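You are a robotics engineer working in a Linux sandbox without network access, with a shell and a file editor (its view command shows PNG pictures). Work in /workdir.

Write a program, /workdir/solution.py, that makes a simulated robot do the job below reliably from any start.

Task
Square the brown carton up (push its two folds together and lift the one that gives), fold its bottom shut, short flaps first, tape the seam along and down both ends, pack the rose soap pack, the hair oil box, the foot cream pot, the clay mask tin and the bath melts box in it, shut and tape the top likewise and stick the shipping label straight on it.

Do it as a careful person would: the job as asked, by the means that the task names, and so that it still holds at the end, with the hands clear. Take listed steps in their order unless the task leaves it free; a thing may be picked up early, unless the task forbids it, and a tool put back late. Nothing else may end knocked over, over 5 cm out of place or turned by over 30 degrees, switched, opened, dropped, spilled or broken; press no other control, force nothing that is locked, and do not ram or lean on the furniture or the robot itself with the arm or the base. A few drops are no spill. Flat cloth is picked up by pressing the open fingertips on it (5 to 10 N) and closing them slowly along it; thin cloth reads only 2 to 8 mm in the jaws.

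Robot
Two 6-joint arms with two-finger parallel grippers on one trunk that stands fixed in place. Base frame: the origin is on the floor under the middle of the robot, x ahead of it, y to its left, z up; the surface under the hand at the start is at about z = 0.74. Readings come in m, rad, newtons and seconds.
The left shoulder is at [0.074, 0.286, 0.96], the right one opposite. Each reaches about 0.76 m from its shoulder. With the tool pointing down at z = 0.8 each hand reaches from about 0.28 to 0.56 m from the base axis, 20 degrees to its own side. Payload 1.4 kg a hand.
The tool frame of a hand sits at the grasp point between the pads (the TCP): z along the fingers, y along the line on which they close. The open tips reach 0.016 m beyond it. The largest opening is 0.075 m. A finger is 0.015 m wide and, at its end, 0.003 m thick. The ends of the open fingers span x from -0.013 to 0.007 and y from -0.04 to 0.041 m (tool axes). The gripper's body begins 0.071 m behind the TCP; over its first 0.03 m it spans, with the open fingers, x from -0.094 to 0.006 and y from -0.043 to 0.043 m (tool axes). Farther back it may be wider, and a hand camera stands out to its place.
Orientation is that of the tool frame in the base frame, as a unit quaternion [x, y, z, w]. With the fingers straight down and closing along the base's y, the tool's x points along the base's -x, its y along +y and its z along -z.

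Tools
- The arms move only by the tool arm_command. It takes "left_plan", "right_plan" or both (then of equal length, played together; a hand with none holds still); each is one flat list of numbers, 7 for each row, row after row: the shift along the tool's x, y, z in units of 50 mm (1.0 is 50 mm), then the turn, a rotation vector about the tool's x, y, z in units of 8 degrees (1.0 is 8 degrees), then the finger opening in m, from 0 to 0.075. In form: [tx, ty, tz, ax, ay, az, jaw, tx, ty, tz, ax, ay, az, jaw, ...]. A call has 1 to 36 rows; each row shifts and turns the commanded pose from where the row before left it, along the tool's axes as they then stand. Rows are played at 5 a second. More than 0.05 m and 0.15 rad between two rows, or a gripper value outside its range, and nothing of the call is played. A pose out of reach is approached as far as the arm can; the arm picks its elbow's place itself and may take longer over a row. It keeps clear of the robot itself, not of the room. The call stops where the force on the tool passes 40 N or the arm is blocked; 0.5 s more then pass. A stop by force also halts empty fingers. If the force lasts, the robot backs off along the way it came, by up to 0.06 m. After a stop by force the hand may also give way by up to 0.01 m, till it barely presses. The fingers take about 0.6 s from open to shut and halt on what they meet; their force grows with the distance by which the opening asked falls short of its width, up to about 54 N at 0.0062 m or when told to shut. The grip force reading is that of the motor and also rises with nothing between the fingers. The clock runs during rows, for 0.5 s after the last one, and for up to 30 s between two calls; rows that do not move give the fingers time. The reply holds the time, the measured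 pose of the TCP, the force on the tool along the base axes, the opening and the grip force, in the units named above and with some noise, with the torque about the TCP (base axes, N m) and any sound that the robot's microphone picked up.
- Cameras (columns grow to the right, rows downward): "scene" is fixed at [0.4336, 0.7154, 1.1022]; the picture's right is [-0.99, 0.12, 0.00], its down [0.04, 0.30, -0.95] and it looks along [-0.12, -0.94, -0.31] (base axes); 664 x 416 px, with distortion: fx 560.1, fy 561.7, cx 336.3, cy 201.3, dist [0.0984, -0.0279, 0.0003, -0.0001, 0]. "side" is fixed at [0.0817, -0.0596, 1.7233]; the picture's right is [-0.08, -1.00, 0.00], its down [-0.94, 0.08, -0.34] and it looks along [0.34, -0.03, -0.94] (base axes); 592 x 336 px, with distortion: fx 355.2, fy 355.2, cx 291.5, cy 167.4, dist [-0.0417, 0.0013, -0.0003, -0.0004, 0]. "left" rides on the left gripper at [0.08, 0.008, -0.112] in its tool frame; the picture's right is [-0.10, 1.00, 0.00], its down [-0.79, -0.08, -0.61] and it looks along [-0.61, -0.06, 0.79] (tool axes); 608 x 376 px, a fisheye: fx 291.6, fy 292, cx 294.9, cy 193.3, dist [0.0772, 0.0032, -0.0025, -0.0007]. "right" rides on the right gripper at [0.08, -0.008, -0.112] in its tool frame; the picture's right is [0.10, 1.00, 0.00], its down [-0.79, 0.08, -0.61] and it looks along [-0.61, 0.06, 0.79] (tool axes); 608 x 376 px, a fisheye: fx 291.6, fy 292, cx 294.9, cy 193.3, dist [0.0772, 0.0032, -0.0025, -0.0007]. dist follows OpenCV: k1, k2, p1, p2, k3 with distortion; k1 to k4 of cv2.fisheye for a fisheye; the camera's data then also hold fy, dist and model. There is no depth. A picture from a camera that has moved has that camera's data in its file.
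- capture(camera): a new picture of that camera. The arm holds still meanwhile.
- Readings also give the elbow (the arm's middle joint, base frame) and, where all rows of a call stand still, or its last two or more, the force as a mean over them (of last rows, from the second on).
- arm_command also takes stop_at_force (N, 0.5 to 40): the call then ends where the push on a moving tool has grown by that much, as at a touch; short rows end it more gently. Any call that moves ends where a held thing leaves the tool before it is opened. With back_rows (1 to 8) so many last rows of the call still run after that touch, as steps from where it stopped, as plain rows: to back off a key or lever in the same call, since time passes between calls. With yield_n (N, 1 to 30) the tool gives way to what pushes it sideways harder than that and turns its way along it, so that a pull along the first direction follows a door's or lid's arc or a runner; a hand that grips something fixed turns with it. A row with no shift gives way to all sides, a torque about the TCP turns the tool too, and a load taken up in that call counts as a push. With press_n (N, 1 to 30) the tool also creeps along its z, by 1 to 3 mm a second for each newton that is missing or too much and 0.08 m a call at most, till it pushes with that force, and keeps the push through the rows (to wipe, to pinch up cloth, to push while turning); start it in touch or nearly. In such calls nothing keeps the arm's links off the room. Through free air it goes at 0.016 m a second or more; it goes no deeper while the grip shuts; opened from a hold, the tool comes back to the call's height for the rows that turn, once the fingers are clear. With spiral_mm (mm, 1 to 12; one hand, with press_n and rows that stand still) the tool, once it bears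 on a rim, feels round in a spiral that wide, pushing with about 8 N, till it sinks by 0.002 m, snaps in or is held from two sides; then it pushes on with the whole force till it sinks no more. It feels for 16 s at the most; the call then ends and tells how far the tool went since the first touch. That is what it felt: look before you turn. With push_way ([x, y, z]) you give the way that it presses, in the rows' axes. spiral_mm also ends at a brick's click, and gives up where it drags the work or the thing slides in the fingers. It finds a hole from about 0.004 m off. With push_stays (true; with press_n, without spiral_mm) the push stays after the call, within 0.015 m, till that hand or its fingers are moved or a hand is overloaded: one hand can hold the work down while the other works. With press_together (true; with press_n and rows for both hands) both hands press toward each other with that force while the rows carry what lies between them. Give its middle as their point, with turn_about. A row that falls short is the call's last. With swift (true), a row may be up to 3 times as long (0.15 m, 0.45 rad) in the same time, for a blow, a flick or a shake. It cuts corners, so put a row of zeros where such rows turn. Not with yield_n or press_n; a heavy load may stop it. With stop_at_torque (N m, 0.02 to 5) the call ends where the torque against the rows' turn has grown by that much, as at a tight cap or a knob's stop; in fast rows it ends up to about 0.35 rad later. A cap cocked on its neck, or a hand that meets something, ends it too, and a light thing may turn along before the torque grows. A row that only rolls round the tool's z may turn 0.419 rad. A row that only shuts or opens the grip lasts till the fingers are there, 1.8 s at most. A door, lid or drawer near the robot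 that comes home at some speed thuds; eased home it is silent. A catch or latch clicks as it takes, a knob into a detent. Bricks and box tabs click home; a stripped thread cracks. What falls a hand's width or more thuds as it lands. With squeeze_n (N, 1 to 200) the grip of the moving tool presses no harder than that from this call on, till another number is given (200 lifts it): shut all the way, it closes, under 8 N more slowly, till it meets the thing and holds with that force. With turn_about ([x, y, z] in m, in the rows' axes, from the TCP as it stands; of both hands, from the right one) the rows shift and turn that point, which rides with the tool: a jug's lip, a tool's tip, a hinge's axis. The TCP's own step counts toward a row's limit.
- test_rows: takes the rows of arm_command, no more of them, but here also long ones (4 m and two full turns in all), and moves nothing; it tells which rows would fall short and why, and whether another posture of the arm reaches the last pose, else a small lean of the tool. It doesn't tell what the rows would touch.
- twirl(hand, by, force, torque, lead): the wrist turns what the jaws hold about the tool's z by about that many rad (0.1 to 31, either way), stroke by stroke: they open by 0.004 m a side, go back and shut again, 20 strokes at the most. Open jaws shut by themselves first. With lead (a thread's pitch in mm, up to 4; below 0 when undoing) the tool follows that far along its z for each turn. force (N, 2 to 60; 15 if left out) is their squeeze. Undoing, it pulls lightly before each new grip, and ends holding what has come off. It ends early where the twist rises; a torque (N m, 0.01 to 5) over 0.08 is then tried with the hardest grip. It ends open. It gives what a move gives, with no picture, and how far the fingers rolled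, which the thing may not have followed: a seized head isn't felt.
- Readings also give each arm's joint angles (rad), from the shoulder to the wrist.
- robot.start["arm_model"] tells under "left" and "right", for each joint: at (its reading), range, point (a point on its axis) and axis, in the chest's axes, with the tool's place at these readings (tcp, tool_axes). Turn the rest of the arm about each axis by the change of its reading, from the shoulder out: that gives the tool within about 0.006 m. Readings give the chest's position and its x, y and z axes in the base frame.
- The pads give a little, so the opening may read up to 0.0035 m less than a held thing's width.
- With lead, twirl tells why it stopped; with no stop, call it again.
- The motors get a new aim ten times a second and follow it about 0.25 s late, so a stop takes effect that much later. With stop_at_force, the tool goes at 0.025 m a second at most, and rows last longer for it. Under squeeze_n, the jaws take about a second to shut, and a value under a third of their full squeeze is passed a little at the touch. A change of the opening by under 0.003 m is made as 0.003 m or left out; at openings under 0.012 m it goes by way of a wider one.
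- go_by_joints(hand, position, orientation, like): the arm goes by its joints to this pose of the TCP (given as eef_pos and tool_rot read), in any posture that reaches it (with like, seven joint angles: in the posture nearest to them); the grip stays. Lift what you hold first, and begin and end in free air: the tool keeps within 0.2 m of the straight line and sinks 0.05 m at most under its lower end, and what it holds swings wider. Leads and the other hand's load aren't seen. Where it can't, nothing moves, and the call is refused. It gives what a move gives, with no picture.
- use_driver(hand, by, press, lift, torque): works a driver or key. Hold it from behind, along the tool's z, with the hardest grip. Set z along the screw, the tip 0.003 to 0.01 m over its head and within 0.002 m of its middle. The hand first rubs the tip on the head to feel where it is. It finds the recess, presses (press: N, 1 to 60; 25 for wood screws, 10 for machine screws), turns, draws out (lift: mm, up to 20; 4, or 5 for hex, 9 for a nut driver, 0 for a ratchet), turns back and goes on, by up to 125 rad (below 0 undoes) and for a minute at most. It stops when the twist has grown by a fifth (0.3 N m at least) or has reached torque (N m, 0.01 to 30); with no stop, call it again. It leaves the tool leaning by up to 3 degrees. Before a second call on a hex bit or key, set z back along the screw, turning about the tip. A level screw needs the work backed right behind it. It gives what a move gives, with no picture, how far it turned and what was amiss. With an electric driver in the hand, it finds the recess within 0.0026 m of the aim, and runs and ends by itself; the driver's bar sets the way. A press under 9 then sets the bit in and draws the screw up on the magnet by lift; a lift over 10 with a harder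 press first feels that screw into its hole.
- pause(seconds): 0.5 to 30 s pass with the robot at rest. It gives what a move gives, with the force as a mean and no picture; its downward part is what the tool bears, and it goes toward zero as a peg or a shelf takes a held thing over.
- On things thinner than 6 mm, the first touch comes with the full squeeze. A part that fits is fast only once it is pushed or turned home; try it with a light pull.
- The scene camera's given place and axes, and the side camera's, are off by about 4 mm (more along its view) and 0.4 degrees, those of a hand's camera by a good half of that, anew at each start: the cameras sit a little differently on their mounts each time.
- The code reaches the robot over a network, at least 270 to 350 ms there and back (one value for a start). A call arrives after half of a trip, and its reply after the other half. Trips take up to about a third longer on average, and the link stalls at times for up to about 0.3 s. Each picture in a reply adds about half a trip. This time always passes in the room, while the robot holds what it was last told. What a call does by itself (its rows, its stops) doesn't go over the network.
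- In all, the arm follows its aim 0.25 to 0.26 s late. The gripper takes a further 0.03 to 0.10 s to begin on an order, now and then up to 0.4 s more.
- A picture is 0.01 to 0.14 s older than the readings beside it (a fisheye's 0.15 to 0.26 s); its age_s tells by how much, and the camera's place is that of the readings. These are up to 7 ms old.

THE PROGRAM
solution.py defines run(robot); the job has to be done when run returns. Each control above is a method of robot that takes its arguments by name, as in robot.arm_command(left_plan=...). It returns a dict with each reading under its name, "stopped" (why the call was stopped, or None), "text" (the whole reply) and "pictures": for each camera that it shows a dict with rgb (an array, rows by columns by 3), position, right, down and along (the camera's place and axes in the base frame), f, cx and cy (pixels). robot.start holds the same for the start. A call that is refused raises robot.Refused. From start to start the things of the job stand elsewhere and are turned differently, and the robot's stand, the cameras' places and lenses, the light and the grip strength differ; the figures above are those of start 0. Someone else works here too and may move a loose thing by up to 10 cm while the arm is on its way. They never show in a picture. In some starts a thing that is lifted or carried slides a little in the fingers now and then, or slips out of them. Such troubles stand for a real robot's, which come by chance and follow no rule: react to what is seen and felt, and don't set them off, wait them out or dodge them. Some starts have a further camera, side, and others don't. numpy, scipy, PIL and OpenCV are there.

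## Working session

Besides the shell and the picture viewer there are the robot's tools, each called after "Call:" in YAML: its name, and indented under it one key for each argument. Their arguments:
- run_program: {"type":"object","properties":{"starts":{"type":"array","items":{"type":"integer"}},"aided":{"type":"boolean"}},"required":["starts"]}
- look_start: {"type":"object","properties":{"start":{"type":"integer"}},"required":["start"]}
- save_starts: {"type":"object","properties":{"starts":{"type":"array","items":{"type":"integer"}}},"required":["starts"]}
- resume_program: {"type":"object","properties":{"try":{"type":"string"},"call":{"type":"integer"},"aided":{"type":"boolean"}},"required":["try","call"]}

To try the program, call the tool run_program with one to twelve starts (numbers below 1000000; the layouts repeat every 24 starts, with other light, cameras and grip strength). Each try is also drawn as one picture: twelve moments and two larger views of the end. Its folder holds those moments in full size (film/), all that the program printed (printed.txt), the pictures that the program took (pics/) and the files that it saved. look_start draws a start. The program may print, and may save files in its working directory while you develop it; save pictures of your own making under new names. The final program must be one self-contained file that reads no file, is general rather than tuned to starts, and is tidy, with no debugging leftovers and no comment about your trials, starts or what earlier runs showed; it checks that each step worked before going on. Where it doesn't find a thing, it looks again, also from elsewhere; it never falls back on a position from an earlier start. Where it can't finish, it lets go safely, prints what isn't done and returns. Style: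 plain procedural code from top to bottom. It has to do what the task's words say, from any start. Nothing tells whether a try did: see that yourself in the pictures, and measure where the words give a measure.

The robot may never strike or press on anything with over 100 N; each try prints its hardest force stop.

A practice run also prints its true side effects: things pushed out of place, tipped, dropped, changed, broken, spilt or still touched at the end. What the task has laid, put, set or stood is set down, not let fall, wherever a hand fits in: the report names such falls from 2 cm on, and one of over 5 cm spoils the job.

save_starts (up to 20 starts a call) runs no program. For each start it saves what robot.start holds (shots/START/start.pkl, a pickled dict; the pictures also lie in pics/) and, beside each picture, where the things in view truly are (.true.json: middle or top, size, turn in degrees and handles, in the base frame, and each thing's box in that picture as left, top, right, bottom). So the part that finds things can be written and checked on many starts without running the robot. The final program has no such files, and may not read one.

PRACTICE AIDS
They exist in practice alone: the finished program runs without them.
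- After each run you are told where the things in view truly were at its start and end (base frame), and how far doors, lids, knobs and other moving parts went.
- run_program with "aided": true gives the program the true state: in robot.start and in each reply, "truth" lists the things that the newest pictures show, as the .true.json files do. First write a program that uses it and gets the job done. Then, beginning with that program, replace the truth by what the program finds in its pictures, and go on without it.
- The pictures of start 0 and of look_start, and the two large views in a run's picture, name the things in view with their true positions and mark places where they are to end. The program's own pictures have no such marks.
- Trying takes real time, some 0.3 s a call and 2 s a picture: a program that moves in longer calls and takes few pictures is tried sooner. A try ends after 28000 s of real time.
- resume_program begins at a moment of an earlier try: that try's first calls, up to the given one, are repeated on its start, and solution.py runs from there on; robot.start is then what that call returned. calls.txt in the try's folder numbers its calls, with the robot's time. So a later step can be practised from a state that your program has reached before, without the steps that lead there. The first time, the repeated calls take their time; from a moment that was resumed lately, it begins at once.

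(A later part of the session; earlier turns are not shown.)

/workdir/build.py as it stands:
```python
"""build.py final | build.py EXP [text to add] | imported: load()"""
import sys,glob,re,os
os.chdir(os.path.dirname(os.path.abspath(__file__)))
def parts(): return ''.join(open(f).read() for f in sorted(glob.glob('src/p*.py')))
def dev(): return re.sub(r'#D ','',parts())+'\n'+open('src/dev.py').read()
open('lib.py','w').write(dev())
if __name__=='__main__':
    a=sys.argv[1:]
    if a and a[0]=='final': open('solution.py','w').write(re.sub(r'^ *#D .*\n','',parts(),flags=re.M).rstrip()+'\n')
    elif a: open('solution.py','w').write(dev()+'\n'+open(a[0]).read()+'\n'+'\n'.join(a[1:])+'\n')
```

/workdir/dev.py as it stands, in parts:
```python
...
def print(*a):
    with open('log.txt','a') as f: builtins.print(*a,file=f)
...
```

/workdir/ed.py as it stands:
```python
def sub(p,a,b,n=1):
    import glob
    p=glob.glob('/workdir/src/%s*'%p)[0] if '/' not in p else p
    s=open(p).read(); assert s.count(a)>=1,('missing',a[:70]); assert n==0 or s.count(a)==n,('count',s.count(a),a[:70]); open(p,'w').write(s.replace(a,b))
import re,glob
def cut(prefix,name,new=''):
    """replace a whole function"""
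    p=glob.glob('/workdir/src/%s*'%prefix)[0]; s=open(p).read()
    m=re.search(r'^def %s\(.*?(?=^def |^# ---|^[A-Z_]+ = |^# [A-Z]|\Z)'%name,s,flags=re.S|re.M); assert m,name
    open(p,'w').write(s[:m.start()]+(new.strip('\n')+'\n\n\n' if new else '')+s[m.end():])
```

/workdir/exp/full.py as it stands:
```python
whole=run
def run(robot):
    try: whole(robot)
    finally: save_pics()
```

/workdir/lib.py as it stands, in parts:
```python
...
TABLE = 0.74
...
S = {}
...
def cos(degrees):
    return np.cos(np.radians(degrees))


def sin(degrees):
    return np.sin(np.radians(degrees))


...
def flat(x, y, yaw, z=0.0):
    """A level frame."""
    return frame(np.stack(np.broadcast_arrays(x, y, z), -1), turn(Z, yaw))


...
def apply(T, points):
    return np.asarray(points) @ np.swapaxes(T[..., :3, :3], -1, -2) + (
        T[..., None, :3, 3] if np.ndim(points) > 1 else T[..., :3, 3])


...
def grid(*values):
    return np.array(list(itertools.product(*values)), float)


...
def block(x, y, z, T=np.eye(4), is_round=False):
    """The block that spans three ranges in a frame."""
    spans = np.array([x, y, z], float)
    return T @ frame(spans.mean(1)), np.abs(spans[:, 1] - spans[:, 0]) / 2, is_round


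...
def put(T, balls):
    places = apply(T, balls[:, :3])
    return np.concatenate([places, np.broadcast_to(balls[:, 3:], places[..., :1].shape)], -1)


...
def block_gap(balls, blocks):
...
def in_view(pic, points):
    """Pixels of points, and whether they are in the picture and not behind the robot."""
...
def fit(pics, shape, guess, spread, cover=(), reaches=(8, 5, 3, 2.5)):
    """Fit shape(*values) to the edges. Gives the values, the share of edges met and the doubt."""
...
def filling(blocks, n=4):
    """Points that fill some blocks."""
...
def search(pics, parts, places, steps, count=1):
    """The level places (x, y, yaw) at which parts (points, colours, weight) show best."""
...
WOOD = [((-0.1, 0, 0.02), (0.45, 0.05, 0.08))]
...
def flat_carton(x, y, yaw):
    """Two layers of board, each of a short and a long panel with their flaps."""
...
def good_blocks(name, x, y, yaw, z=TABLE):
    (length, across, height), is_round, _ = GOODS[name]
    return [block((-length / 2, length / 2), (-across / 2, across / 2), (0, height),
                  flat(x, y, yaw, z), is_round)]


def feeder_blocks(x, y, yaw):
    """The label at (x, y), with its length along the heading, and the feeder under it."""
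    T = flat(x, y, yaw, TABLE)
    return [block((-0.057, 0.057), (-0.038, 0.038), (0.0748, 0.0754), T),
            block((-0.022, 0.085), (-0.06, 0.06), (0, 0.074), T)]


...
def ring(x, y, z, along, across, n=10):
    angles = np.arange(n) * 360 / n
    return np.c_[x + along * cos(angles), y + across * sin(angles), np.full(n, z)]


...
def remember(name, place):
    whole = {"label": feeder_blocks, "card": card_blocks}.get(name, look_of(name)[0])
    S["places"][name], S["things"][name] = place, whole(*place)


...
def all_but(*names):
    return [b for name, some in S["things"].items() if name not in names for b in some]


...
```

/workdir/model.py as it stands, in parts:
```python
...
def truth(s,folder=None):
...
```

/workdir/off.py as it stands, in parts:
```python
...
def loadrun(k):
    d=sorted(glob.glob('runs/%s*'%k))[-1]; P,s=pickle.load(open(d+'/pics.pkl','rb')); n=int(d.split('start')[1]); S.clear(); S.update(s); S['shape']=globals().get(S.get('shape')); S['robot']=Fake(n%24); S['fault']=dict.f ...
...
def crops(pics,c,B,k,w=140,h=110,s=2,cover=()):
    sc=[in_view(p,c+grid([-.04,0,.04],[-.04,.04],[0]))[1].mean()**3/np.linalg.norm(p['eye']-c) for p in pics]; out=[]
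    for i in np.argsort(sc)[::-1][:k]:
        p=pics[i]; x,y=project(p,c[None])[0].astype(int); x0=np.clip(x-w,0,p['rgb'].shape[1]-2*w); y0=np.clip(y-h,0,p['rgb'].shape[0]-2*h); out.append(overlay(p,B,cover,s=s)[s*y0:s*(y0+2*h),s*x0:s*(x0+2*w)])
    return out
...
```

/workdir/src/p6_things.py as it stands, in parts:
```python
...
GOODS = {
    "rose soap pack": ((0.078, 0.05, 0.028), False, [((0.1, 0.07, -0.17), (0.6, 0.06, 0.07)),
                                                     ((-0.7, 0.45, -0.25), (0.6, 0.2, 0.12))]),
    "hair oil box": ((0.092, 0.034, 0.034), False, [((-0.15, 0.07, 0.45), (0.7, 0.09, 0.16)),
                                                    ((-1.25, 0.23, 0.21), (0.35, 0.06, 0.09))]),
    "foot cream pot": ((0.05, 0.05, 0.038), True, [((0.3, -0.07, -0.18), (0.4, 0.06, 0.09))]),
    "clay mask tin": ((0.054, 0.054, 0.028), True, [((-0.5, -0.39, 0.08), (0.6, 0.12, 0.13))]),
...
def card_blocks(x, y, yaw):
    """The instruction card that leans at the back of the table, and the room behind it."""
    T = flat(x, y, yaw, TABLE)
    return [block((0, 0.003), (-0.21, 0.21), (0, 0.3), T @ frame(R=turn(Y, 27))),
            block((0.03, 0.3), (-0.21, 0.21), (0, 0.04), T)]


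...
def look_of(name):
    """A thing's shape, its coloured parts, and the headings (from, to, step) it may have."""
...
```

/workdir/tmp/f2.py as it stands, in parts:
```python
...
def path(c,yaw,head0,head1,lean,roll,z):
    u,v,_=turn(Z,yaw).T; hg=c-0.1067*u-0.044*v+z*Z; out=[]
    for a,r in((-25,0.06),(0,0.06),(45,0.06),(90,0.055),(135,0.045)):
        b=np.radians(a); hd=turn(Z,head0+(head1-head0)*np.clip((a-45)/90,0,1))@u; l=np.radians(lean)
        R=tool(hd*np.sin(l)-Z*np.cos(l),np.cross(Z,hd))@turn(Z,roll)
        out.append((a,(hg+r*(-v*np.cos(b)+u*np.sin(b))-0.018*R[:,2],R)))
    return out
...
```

```bash
cd /workdir; cat > tmp/e1.py <<'E'
from ed import sub,cut
sub('p6_','block((0.03, 0.3), (-0.21, 0.21), (0, 0.04), T)]','block((0.01, 0.3), (-0.21, 0.21), (0, 0.02), T)]')
cut('p6_','locate','''
def locate(name, pics, xs, ys, count=3):
    """The best place of a thing within ranges of x and y, and how well it fits there."""
    shape, parts, (first, last, step) = look_of(name)
    cover = [b for other, some in S["things"].items() if other != name for b in some]
    middle = np.mean([T[:3, 3] for T, _, _ in shape(0, 0, 0)], 0)

    def taken(places):
        return block_gap(put(flat(*places.T), np.array([[*middle, 0.017]])), cover) < 0

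    pitch = 0.02 if name in GOODS else 0.03
    places = grid(np.arange(*xs, pitch), np.arange(*ys, pitch), np.arange(first, last, step or 1))
    places, best = places[~taken(places) | taken(places).all()], (-1.0, None)
    starts = search(pics, parts, places, (pitch, pitch, step), count, S["things"].get("card", [])[:1])
    if last == 180:
        (x, y, yaw), colour = starts[0]
        starts += [((x + along * cos(yaw), y + along * sin(yaw), yaw + more), colour)
                   for along, more in ((0, -22), (0, 22), (0, 90), (0.012, 0), (-0.012, 0))]
    for place, colour in starts:
        place, share, _ = fit(pics, shape, place, (0.015, 0.015, step or 0.01), cover,
                              (12, 8, 5, 3, 2.5))
        quality = min(colour, 0.4) * 2.5 * share * (0.5 if name in GOODS and taken(place) else 1)
        best = max(best, (quality, place), key=lambda each: each[0])
    return best[1], best[0]
''')
E
python3 tmp/e1.py; sed -i 's/count, S\["things"\].get("card", \[\])\[:1\])/count)/' src/p6_things.py; python3 build.py
cat > tmp/t3.py <<'E'
import sys; sys.path.insert(0,'/workdir')
from off import *
for k in ('089_start9','089_start21'):
    P,n=loadrun(k); T=model.truth(n); name='foot cream pot'; P=[p for p in P if p['n']<=52]; c=T[name]['centre']
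    for g in list(GOODS)[2:]: del S['things'][g]
    S['things']['card']=card_blocks(*S['places']['card']); e=S['edge']
    print(len(P),locate(name,P,(c[0]-.02,c[0]+.021),(c[1]-.02,c[1]+.021),1), locate(name,P,(e,e+.5),(-.35,.45)))
    shape,parts,_=look_of(name); pl=grid(np.arange(e,e+.5,.02),np.arange(-.35,.45,.02),[0]); pl=pl[block_gap(put(flat(*pl.T),np.array([[0,0,TABLE+.019,.017]])),all_but(name))>0]
    print([(a[:2].round(2).tolist(),round(float(b),2)) for a,b in search(P,parts,pl,(.02,.02,0),6)])
    pts=apply(flat(*c[:2],0),parts[0][0])
    print([(p['name'][:2],*np.round(np.median(p['tone'][px][s]-S['white'][p['name']],0),2).tolist()) for p in P for px,s in [in_view(p,pts)] if s.mean()>.5])
E
OMP_NUM_THREADS=1 python3 tmp/t3.py
```

```text
23 (array([ 0.338,  0.076, -0.   ]), np.float64(0.11189899153956719)) (array([ 0.362,  0.067, -0.   ]), np.float64(0.19717654205424062))
[([0.73, -0.2], 0.56), ([0.37, 0.08], 0.47), ([0.73, -0.06], 0.54), ([0.31, 0.11], 0.44), ([0.49, 0.15], 0.41), ([0.77, -0.01], 0.45)]
[('sc', -0.09000000357627869, -0.07000000029802322, -0.12999999523162842), ('si', 0.0, 0.0, -0.0), ('le', 0.1899999976158142, -0.10000000149011612, -0.25), ('le', 0.12999999523162842, -0.029999999329447746, -0.09000000357627869), ('le', 0.3199999928474426, -0.10000000149011612, -0.25999999046325684), ('le', 0.23999999463558197, -0.09000000357627869, -0.18000000715255737), ('le', 0.2199999988079071, -0.09000000357627869, -0.1899999976158142), ('le', 0.23999999463558197, -0.09000000357627869, -0.20000000298023224), ('le', 0.30000001192092896, -0.10000000149011612, -0.25), ('ri', -0.07999999821186066, -0.029999999329447746, -0.03999999910593033), ('ri', -0.07999999821186066, -0.019999999552965164, -0.05000000074505806), ('ri', -0.05000000074505806, -0.07000000029802322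, -0.10999999940395355), ('ri', 0.1899999976158142, -0.09000000357627869, -0.18000000715255737), ('ri', 0.20999999344348907, -0.09000000357627869, -0.18000000715255737), ('le', 0.33000001311302185, -0.10000000149011612, -0.25)]
23 (array([ 0.378,  0.226, -0.   ]), np.float64(0.7512289415736166)) (array([ 0.378,  0.226, -0.   ]), np.float64(0.7505441963368124))
[([0.72, -0.33], 0.53), ([0.67, -0.1], 0.51), ([0.38, 0.24], 0.43), ([0.72, 0.09], 0.45), ([0.67, -0.28], 0.46), ([0.44, 0.25], 0.39)]
[('sc', 0.17000000178813934, -0.05999999865889549, -0.14000000059604645), ('si', 0.36000001430511475, -0.15000000596046448, -0.23000000417232513), ('le', 0.10000000149011612, -0.05999999865889549, -0.12999999523162842), ('le', -0.07000000029802322, -0.019999999552965164, -0.09000000357627869), ('le', 0.11999999731779099, -0.07000000029802322, -0.12999999523162842), ('le', 0.10000000149011612, -0.05999999865889549, -0.10999999940395355), ('ri', -0.36000001430511475, -0.05999999865889549, -0.07999999821186066), ('ri', -0.3700000047683716, -0.05999999865889549, -0.019999999552965164), ('ri', -0.20999999344348907, -0.019999999552965164, -0.029999999329447746), ('le', 0.1899999976158142, -0.07000000029802322, -0.15000000596046448)]
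```

```bash
cd /workdir; cat > tmp/t3.py <<'E'
import sys; sys.path.insert(0,'/workdir')
from off import *
P,n=loadrun('089_start9'); T=model.truth(n); name='foot cream pot'; P=[p for p in P if p['n']<=52]; c=np.array(T[name]['centre'])
o=crops(P,c,good_blocks(name,*c[:2],0),6,w=100,h=70,s=2)
cv2.imwrite('tmp/a.png',np.vstack([np.hstack(o[:3]),np.hstack(o[3:])]))
E
OMP_NUM_THREADS=1 python3 tmp/t3.py
```

```text
(no output)
```

View /workdir/tmp/a.png

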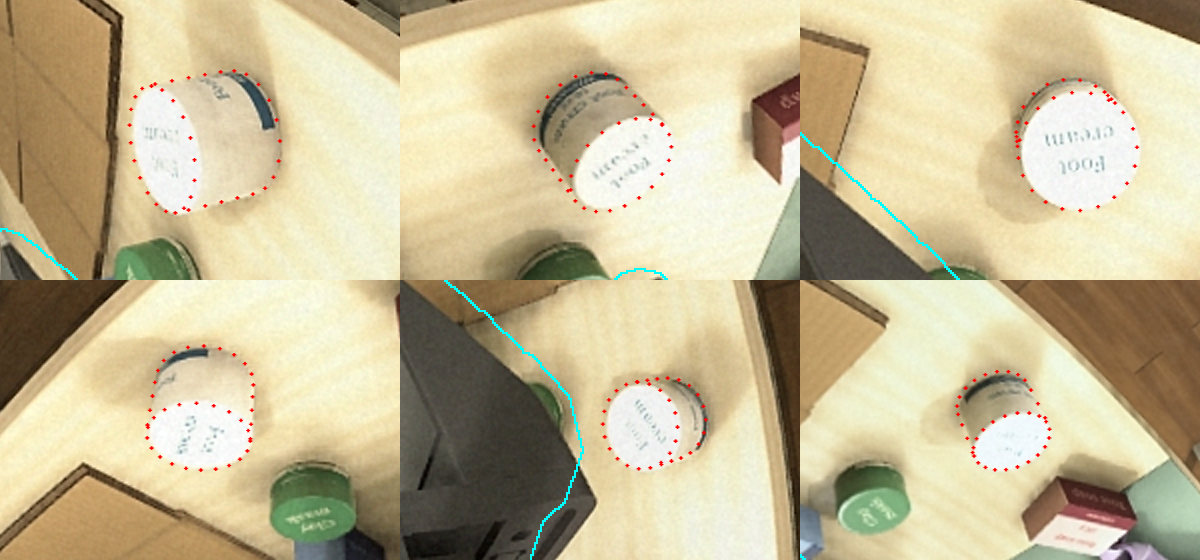

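```bash
cd /workdir; cat > tmp/e1.py <<'E'
from ed import sub,cut
sub('p6_','''    return (lambda x, y, yaw: good_blocks(name, x, y, yaw),
            [(filling(good_blocks(name, 0, 0, 0), 3), colours, 0.65), (around, WOOD, 0.35)],
''','''    body = filling(good_blocks(name, 0, 0, 0), 3)
    if is_round:
        body = np.vstack([ring(0, 0, TABLE + height, r * length, r * length, 8) for r in (0.2, 0.42)])
    return (lambda x, y, yaw: good_blocks(name, x, y, yaw), [(body, colours, 0.65), (around, WOOD, 0.35)],
''')
sub('p6_','''(0.012, 0), (-0.012, 0))]
''','''(0.012, 0), (-0.012, 0))]
    elif name in GOODS:
        starts += [(starts[0][0] + off, starts[0][1]) for off in ring(0, 0, 0, 0.014, 0.014, 4)]
''')
sub('p7_','''        place, quality = locate(name, pics, xs, ys)
''','''        place, quality = locate(name, pics, xs, ys, 4 + 2 * attempt)
''')
sub('p8_','''((0.021, 1, 0.5), (0.14 + 0.05 * attempt, 3, 0.3))''','''((0.021, 1, 0.5), (0.14 + 0.07 * attempt, 3 + attempt, 0.36))''')
E
python3 tmp/e1.py; python3 build.py
cat > tmp/t3.py <<'E'
import sys; sys.path.insert(0,'/workdir')
from off import *
import multiprocessing as mp
def one(k):
    P,n=loadrun(k); T=model.truth(n%24); P=P[:25]; out=k
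    S['things']={'card':card_blocks(*S['places']['card']),'carton':flat_carton(*T['brown carton']['centre'][:2],T['brown carton']['yaw']),'label':feeder_blocks(*S['places']['label'])}; e=S['edge']
    for name in GOODS:
        p,q=locate(name,P,(e,e+.5),(-.35,.45),4); remember(name,p); out+=' | %s %.2f %d'%(name.split()[-2],q,1000*np.linalg.norm(p[:2]-T[name]['centre'][:2]))
    return out
with mp.Pool(2) as p:
    for l in p.imap(one,['089_start%d'%k for k in(0,3,6,9,13,16,20,21)]): print(l)
E
time OMP_NUM_THREADS=1 python3 tmp/t3.py
```

```text
089_start0 | soap 0.84 2 | oil 0.86 1 | cream 0.80 0 | mask 0.54 0 | melts 0.72 0
089_start3 | soap 0.72 3 | oil 0.79 2 | cream 0.79 2 | mask 0.58 1 | melts 0.68 2
089_start6 | soap 0.81 2 | oil 0.76 1 | cream 0.74 1 | mask 0.61 2 | melts 0.75 1
089_start9 | soap 0.70 3 | oil 0.79 2 | cream 0.73 1 | mask 0.65 1 | melts 0.83 1
089_start13 | soap 0.55 1 | oil 0.72 1 | cream 0.73 0 | mask 0.69 1 | melts 0.74 1
089_start16 | soap 0.84 2 | oil 0.79 2 | cream 0.70 0 | mask 0.67 1 | melts 0.67 1
089_start20 | soap 0.73 1 | oil 0.77 1 | cream 0.61 1 | mask 0.70 2 | melts 0.69 0
089_start21 | soap 0.54 2 | oil 0.44 2 | cream 0.75 1 | mask 0.65 0 | melts 0.76 1
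real	0m38.834s
user	1m14.143s
sys	0m1.600s
```

```bash
cd /workdir; python3 build.py exp/full.py
```

```text
(no output)
```

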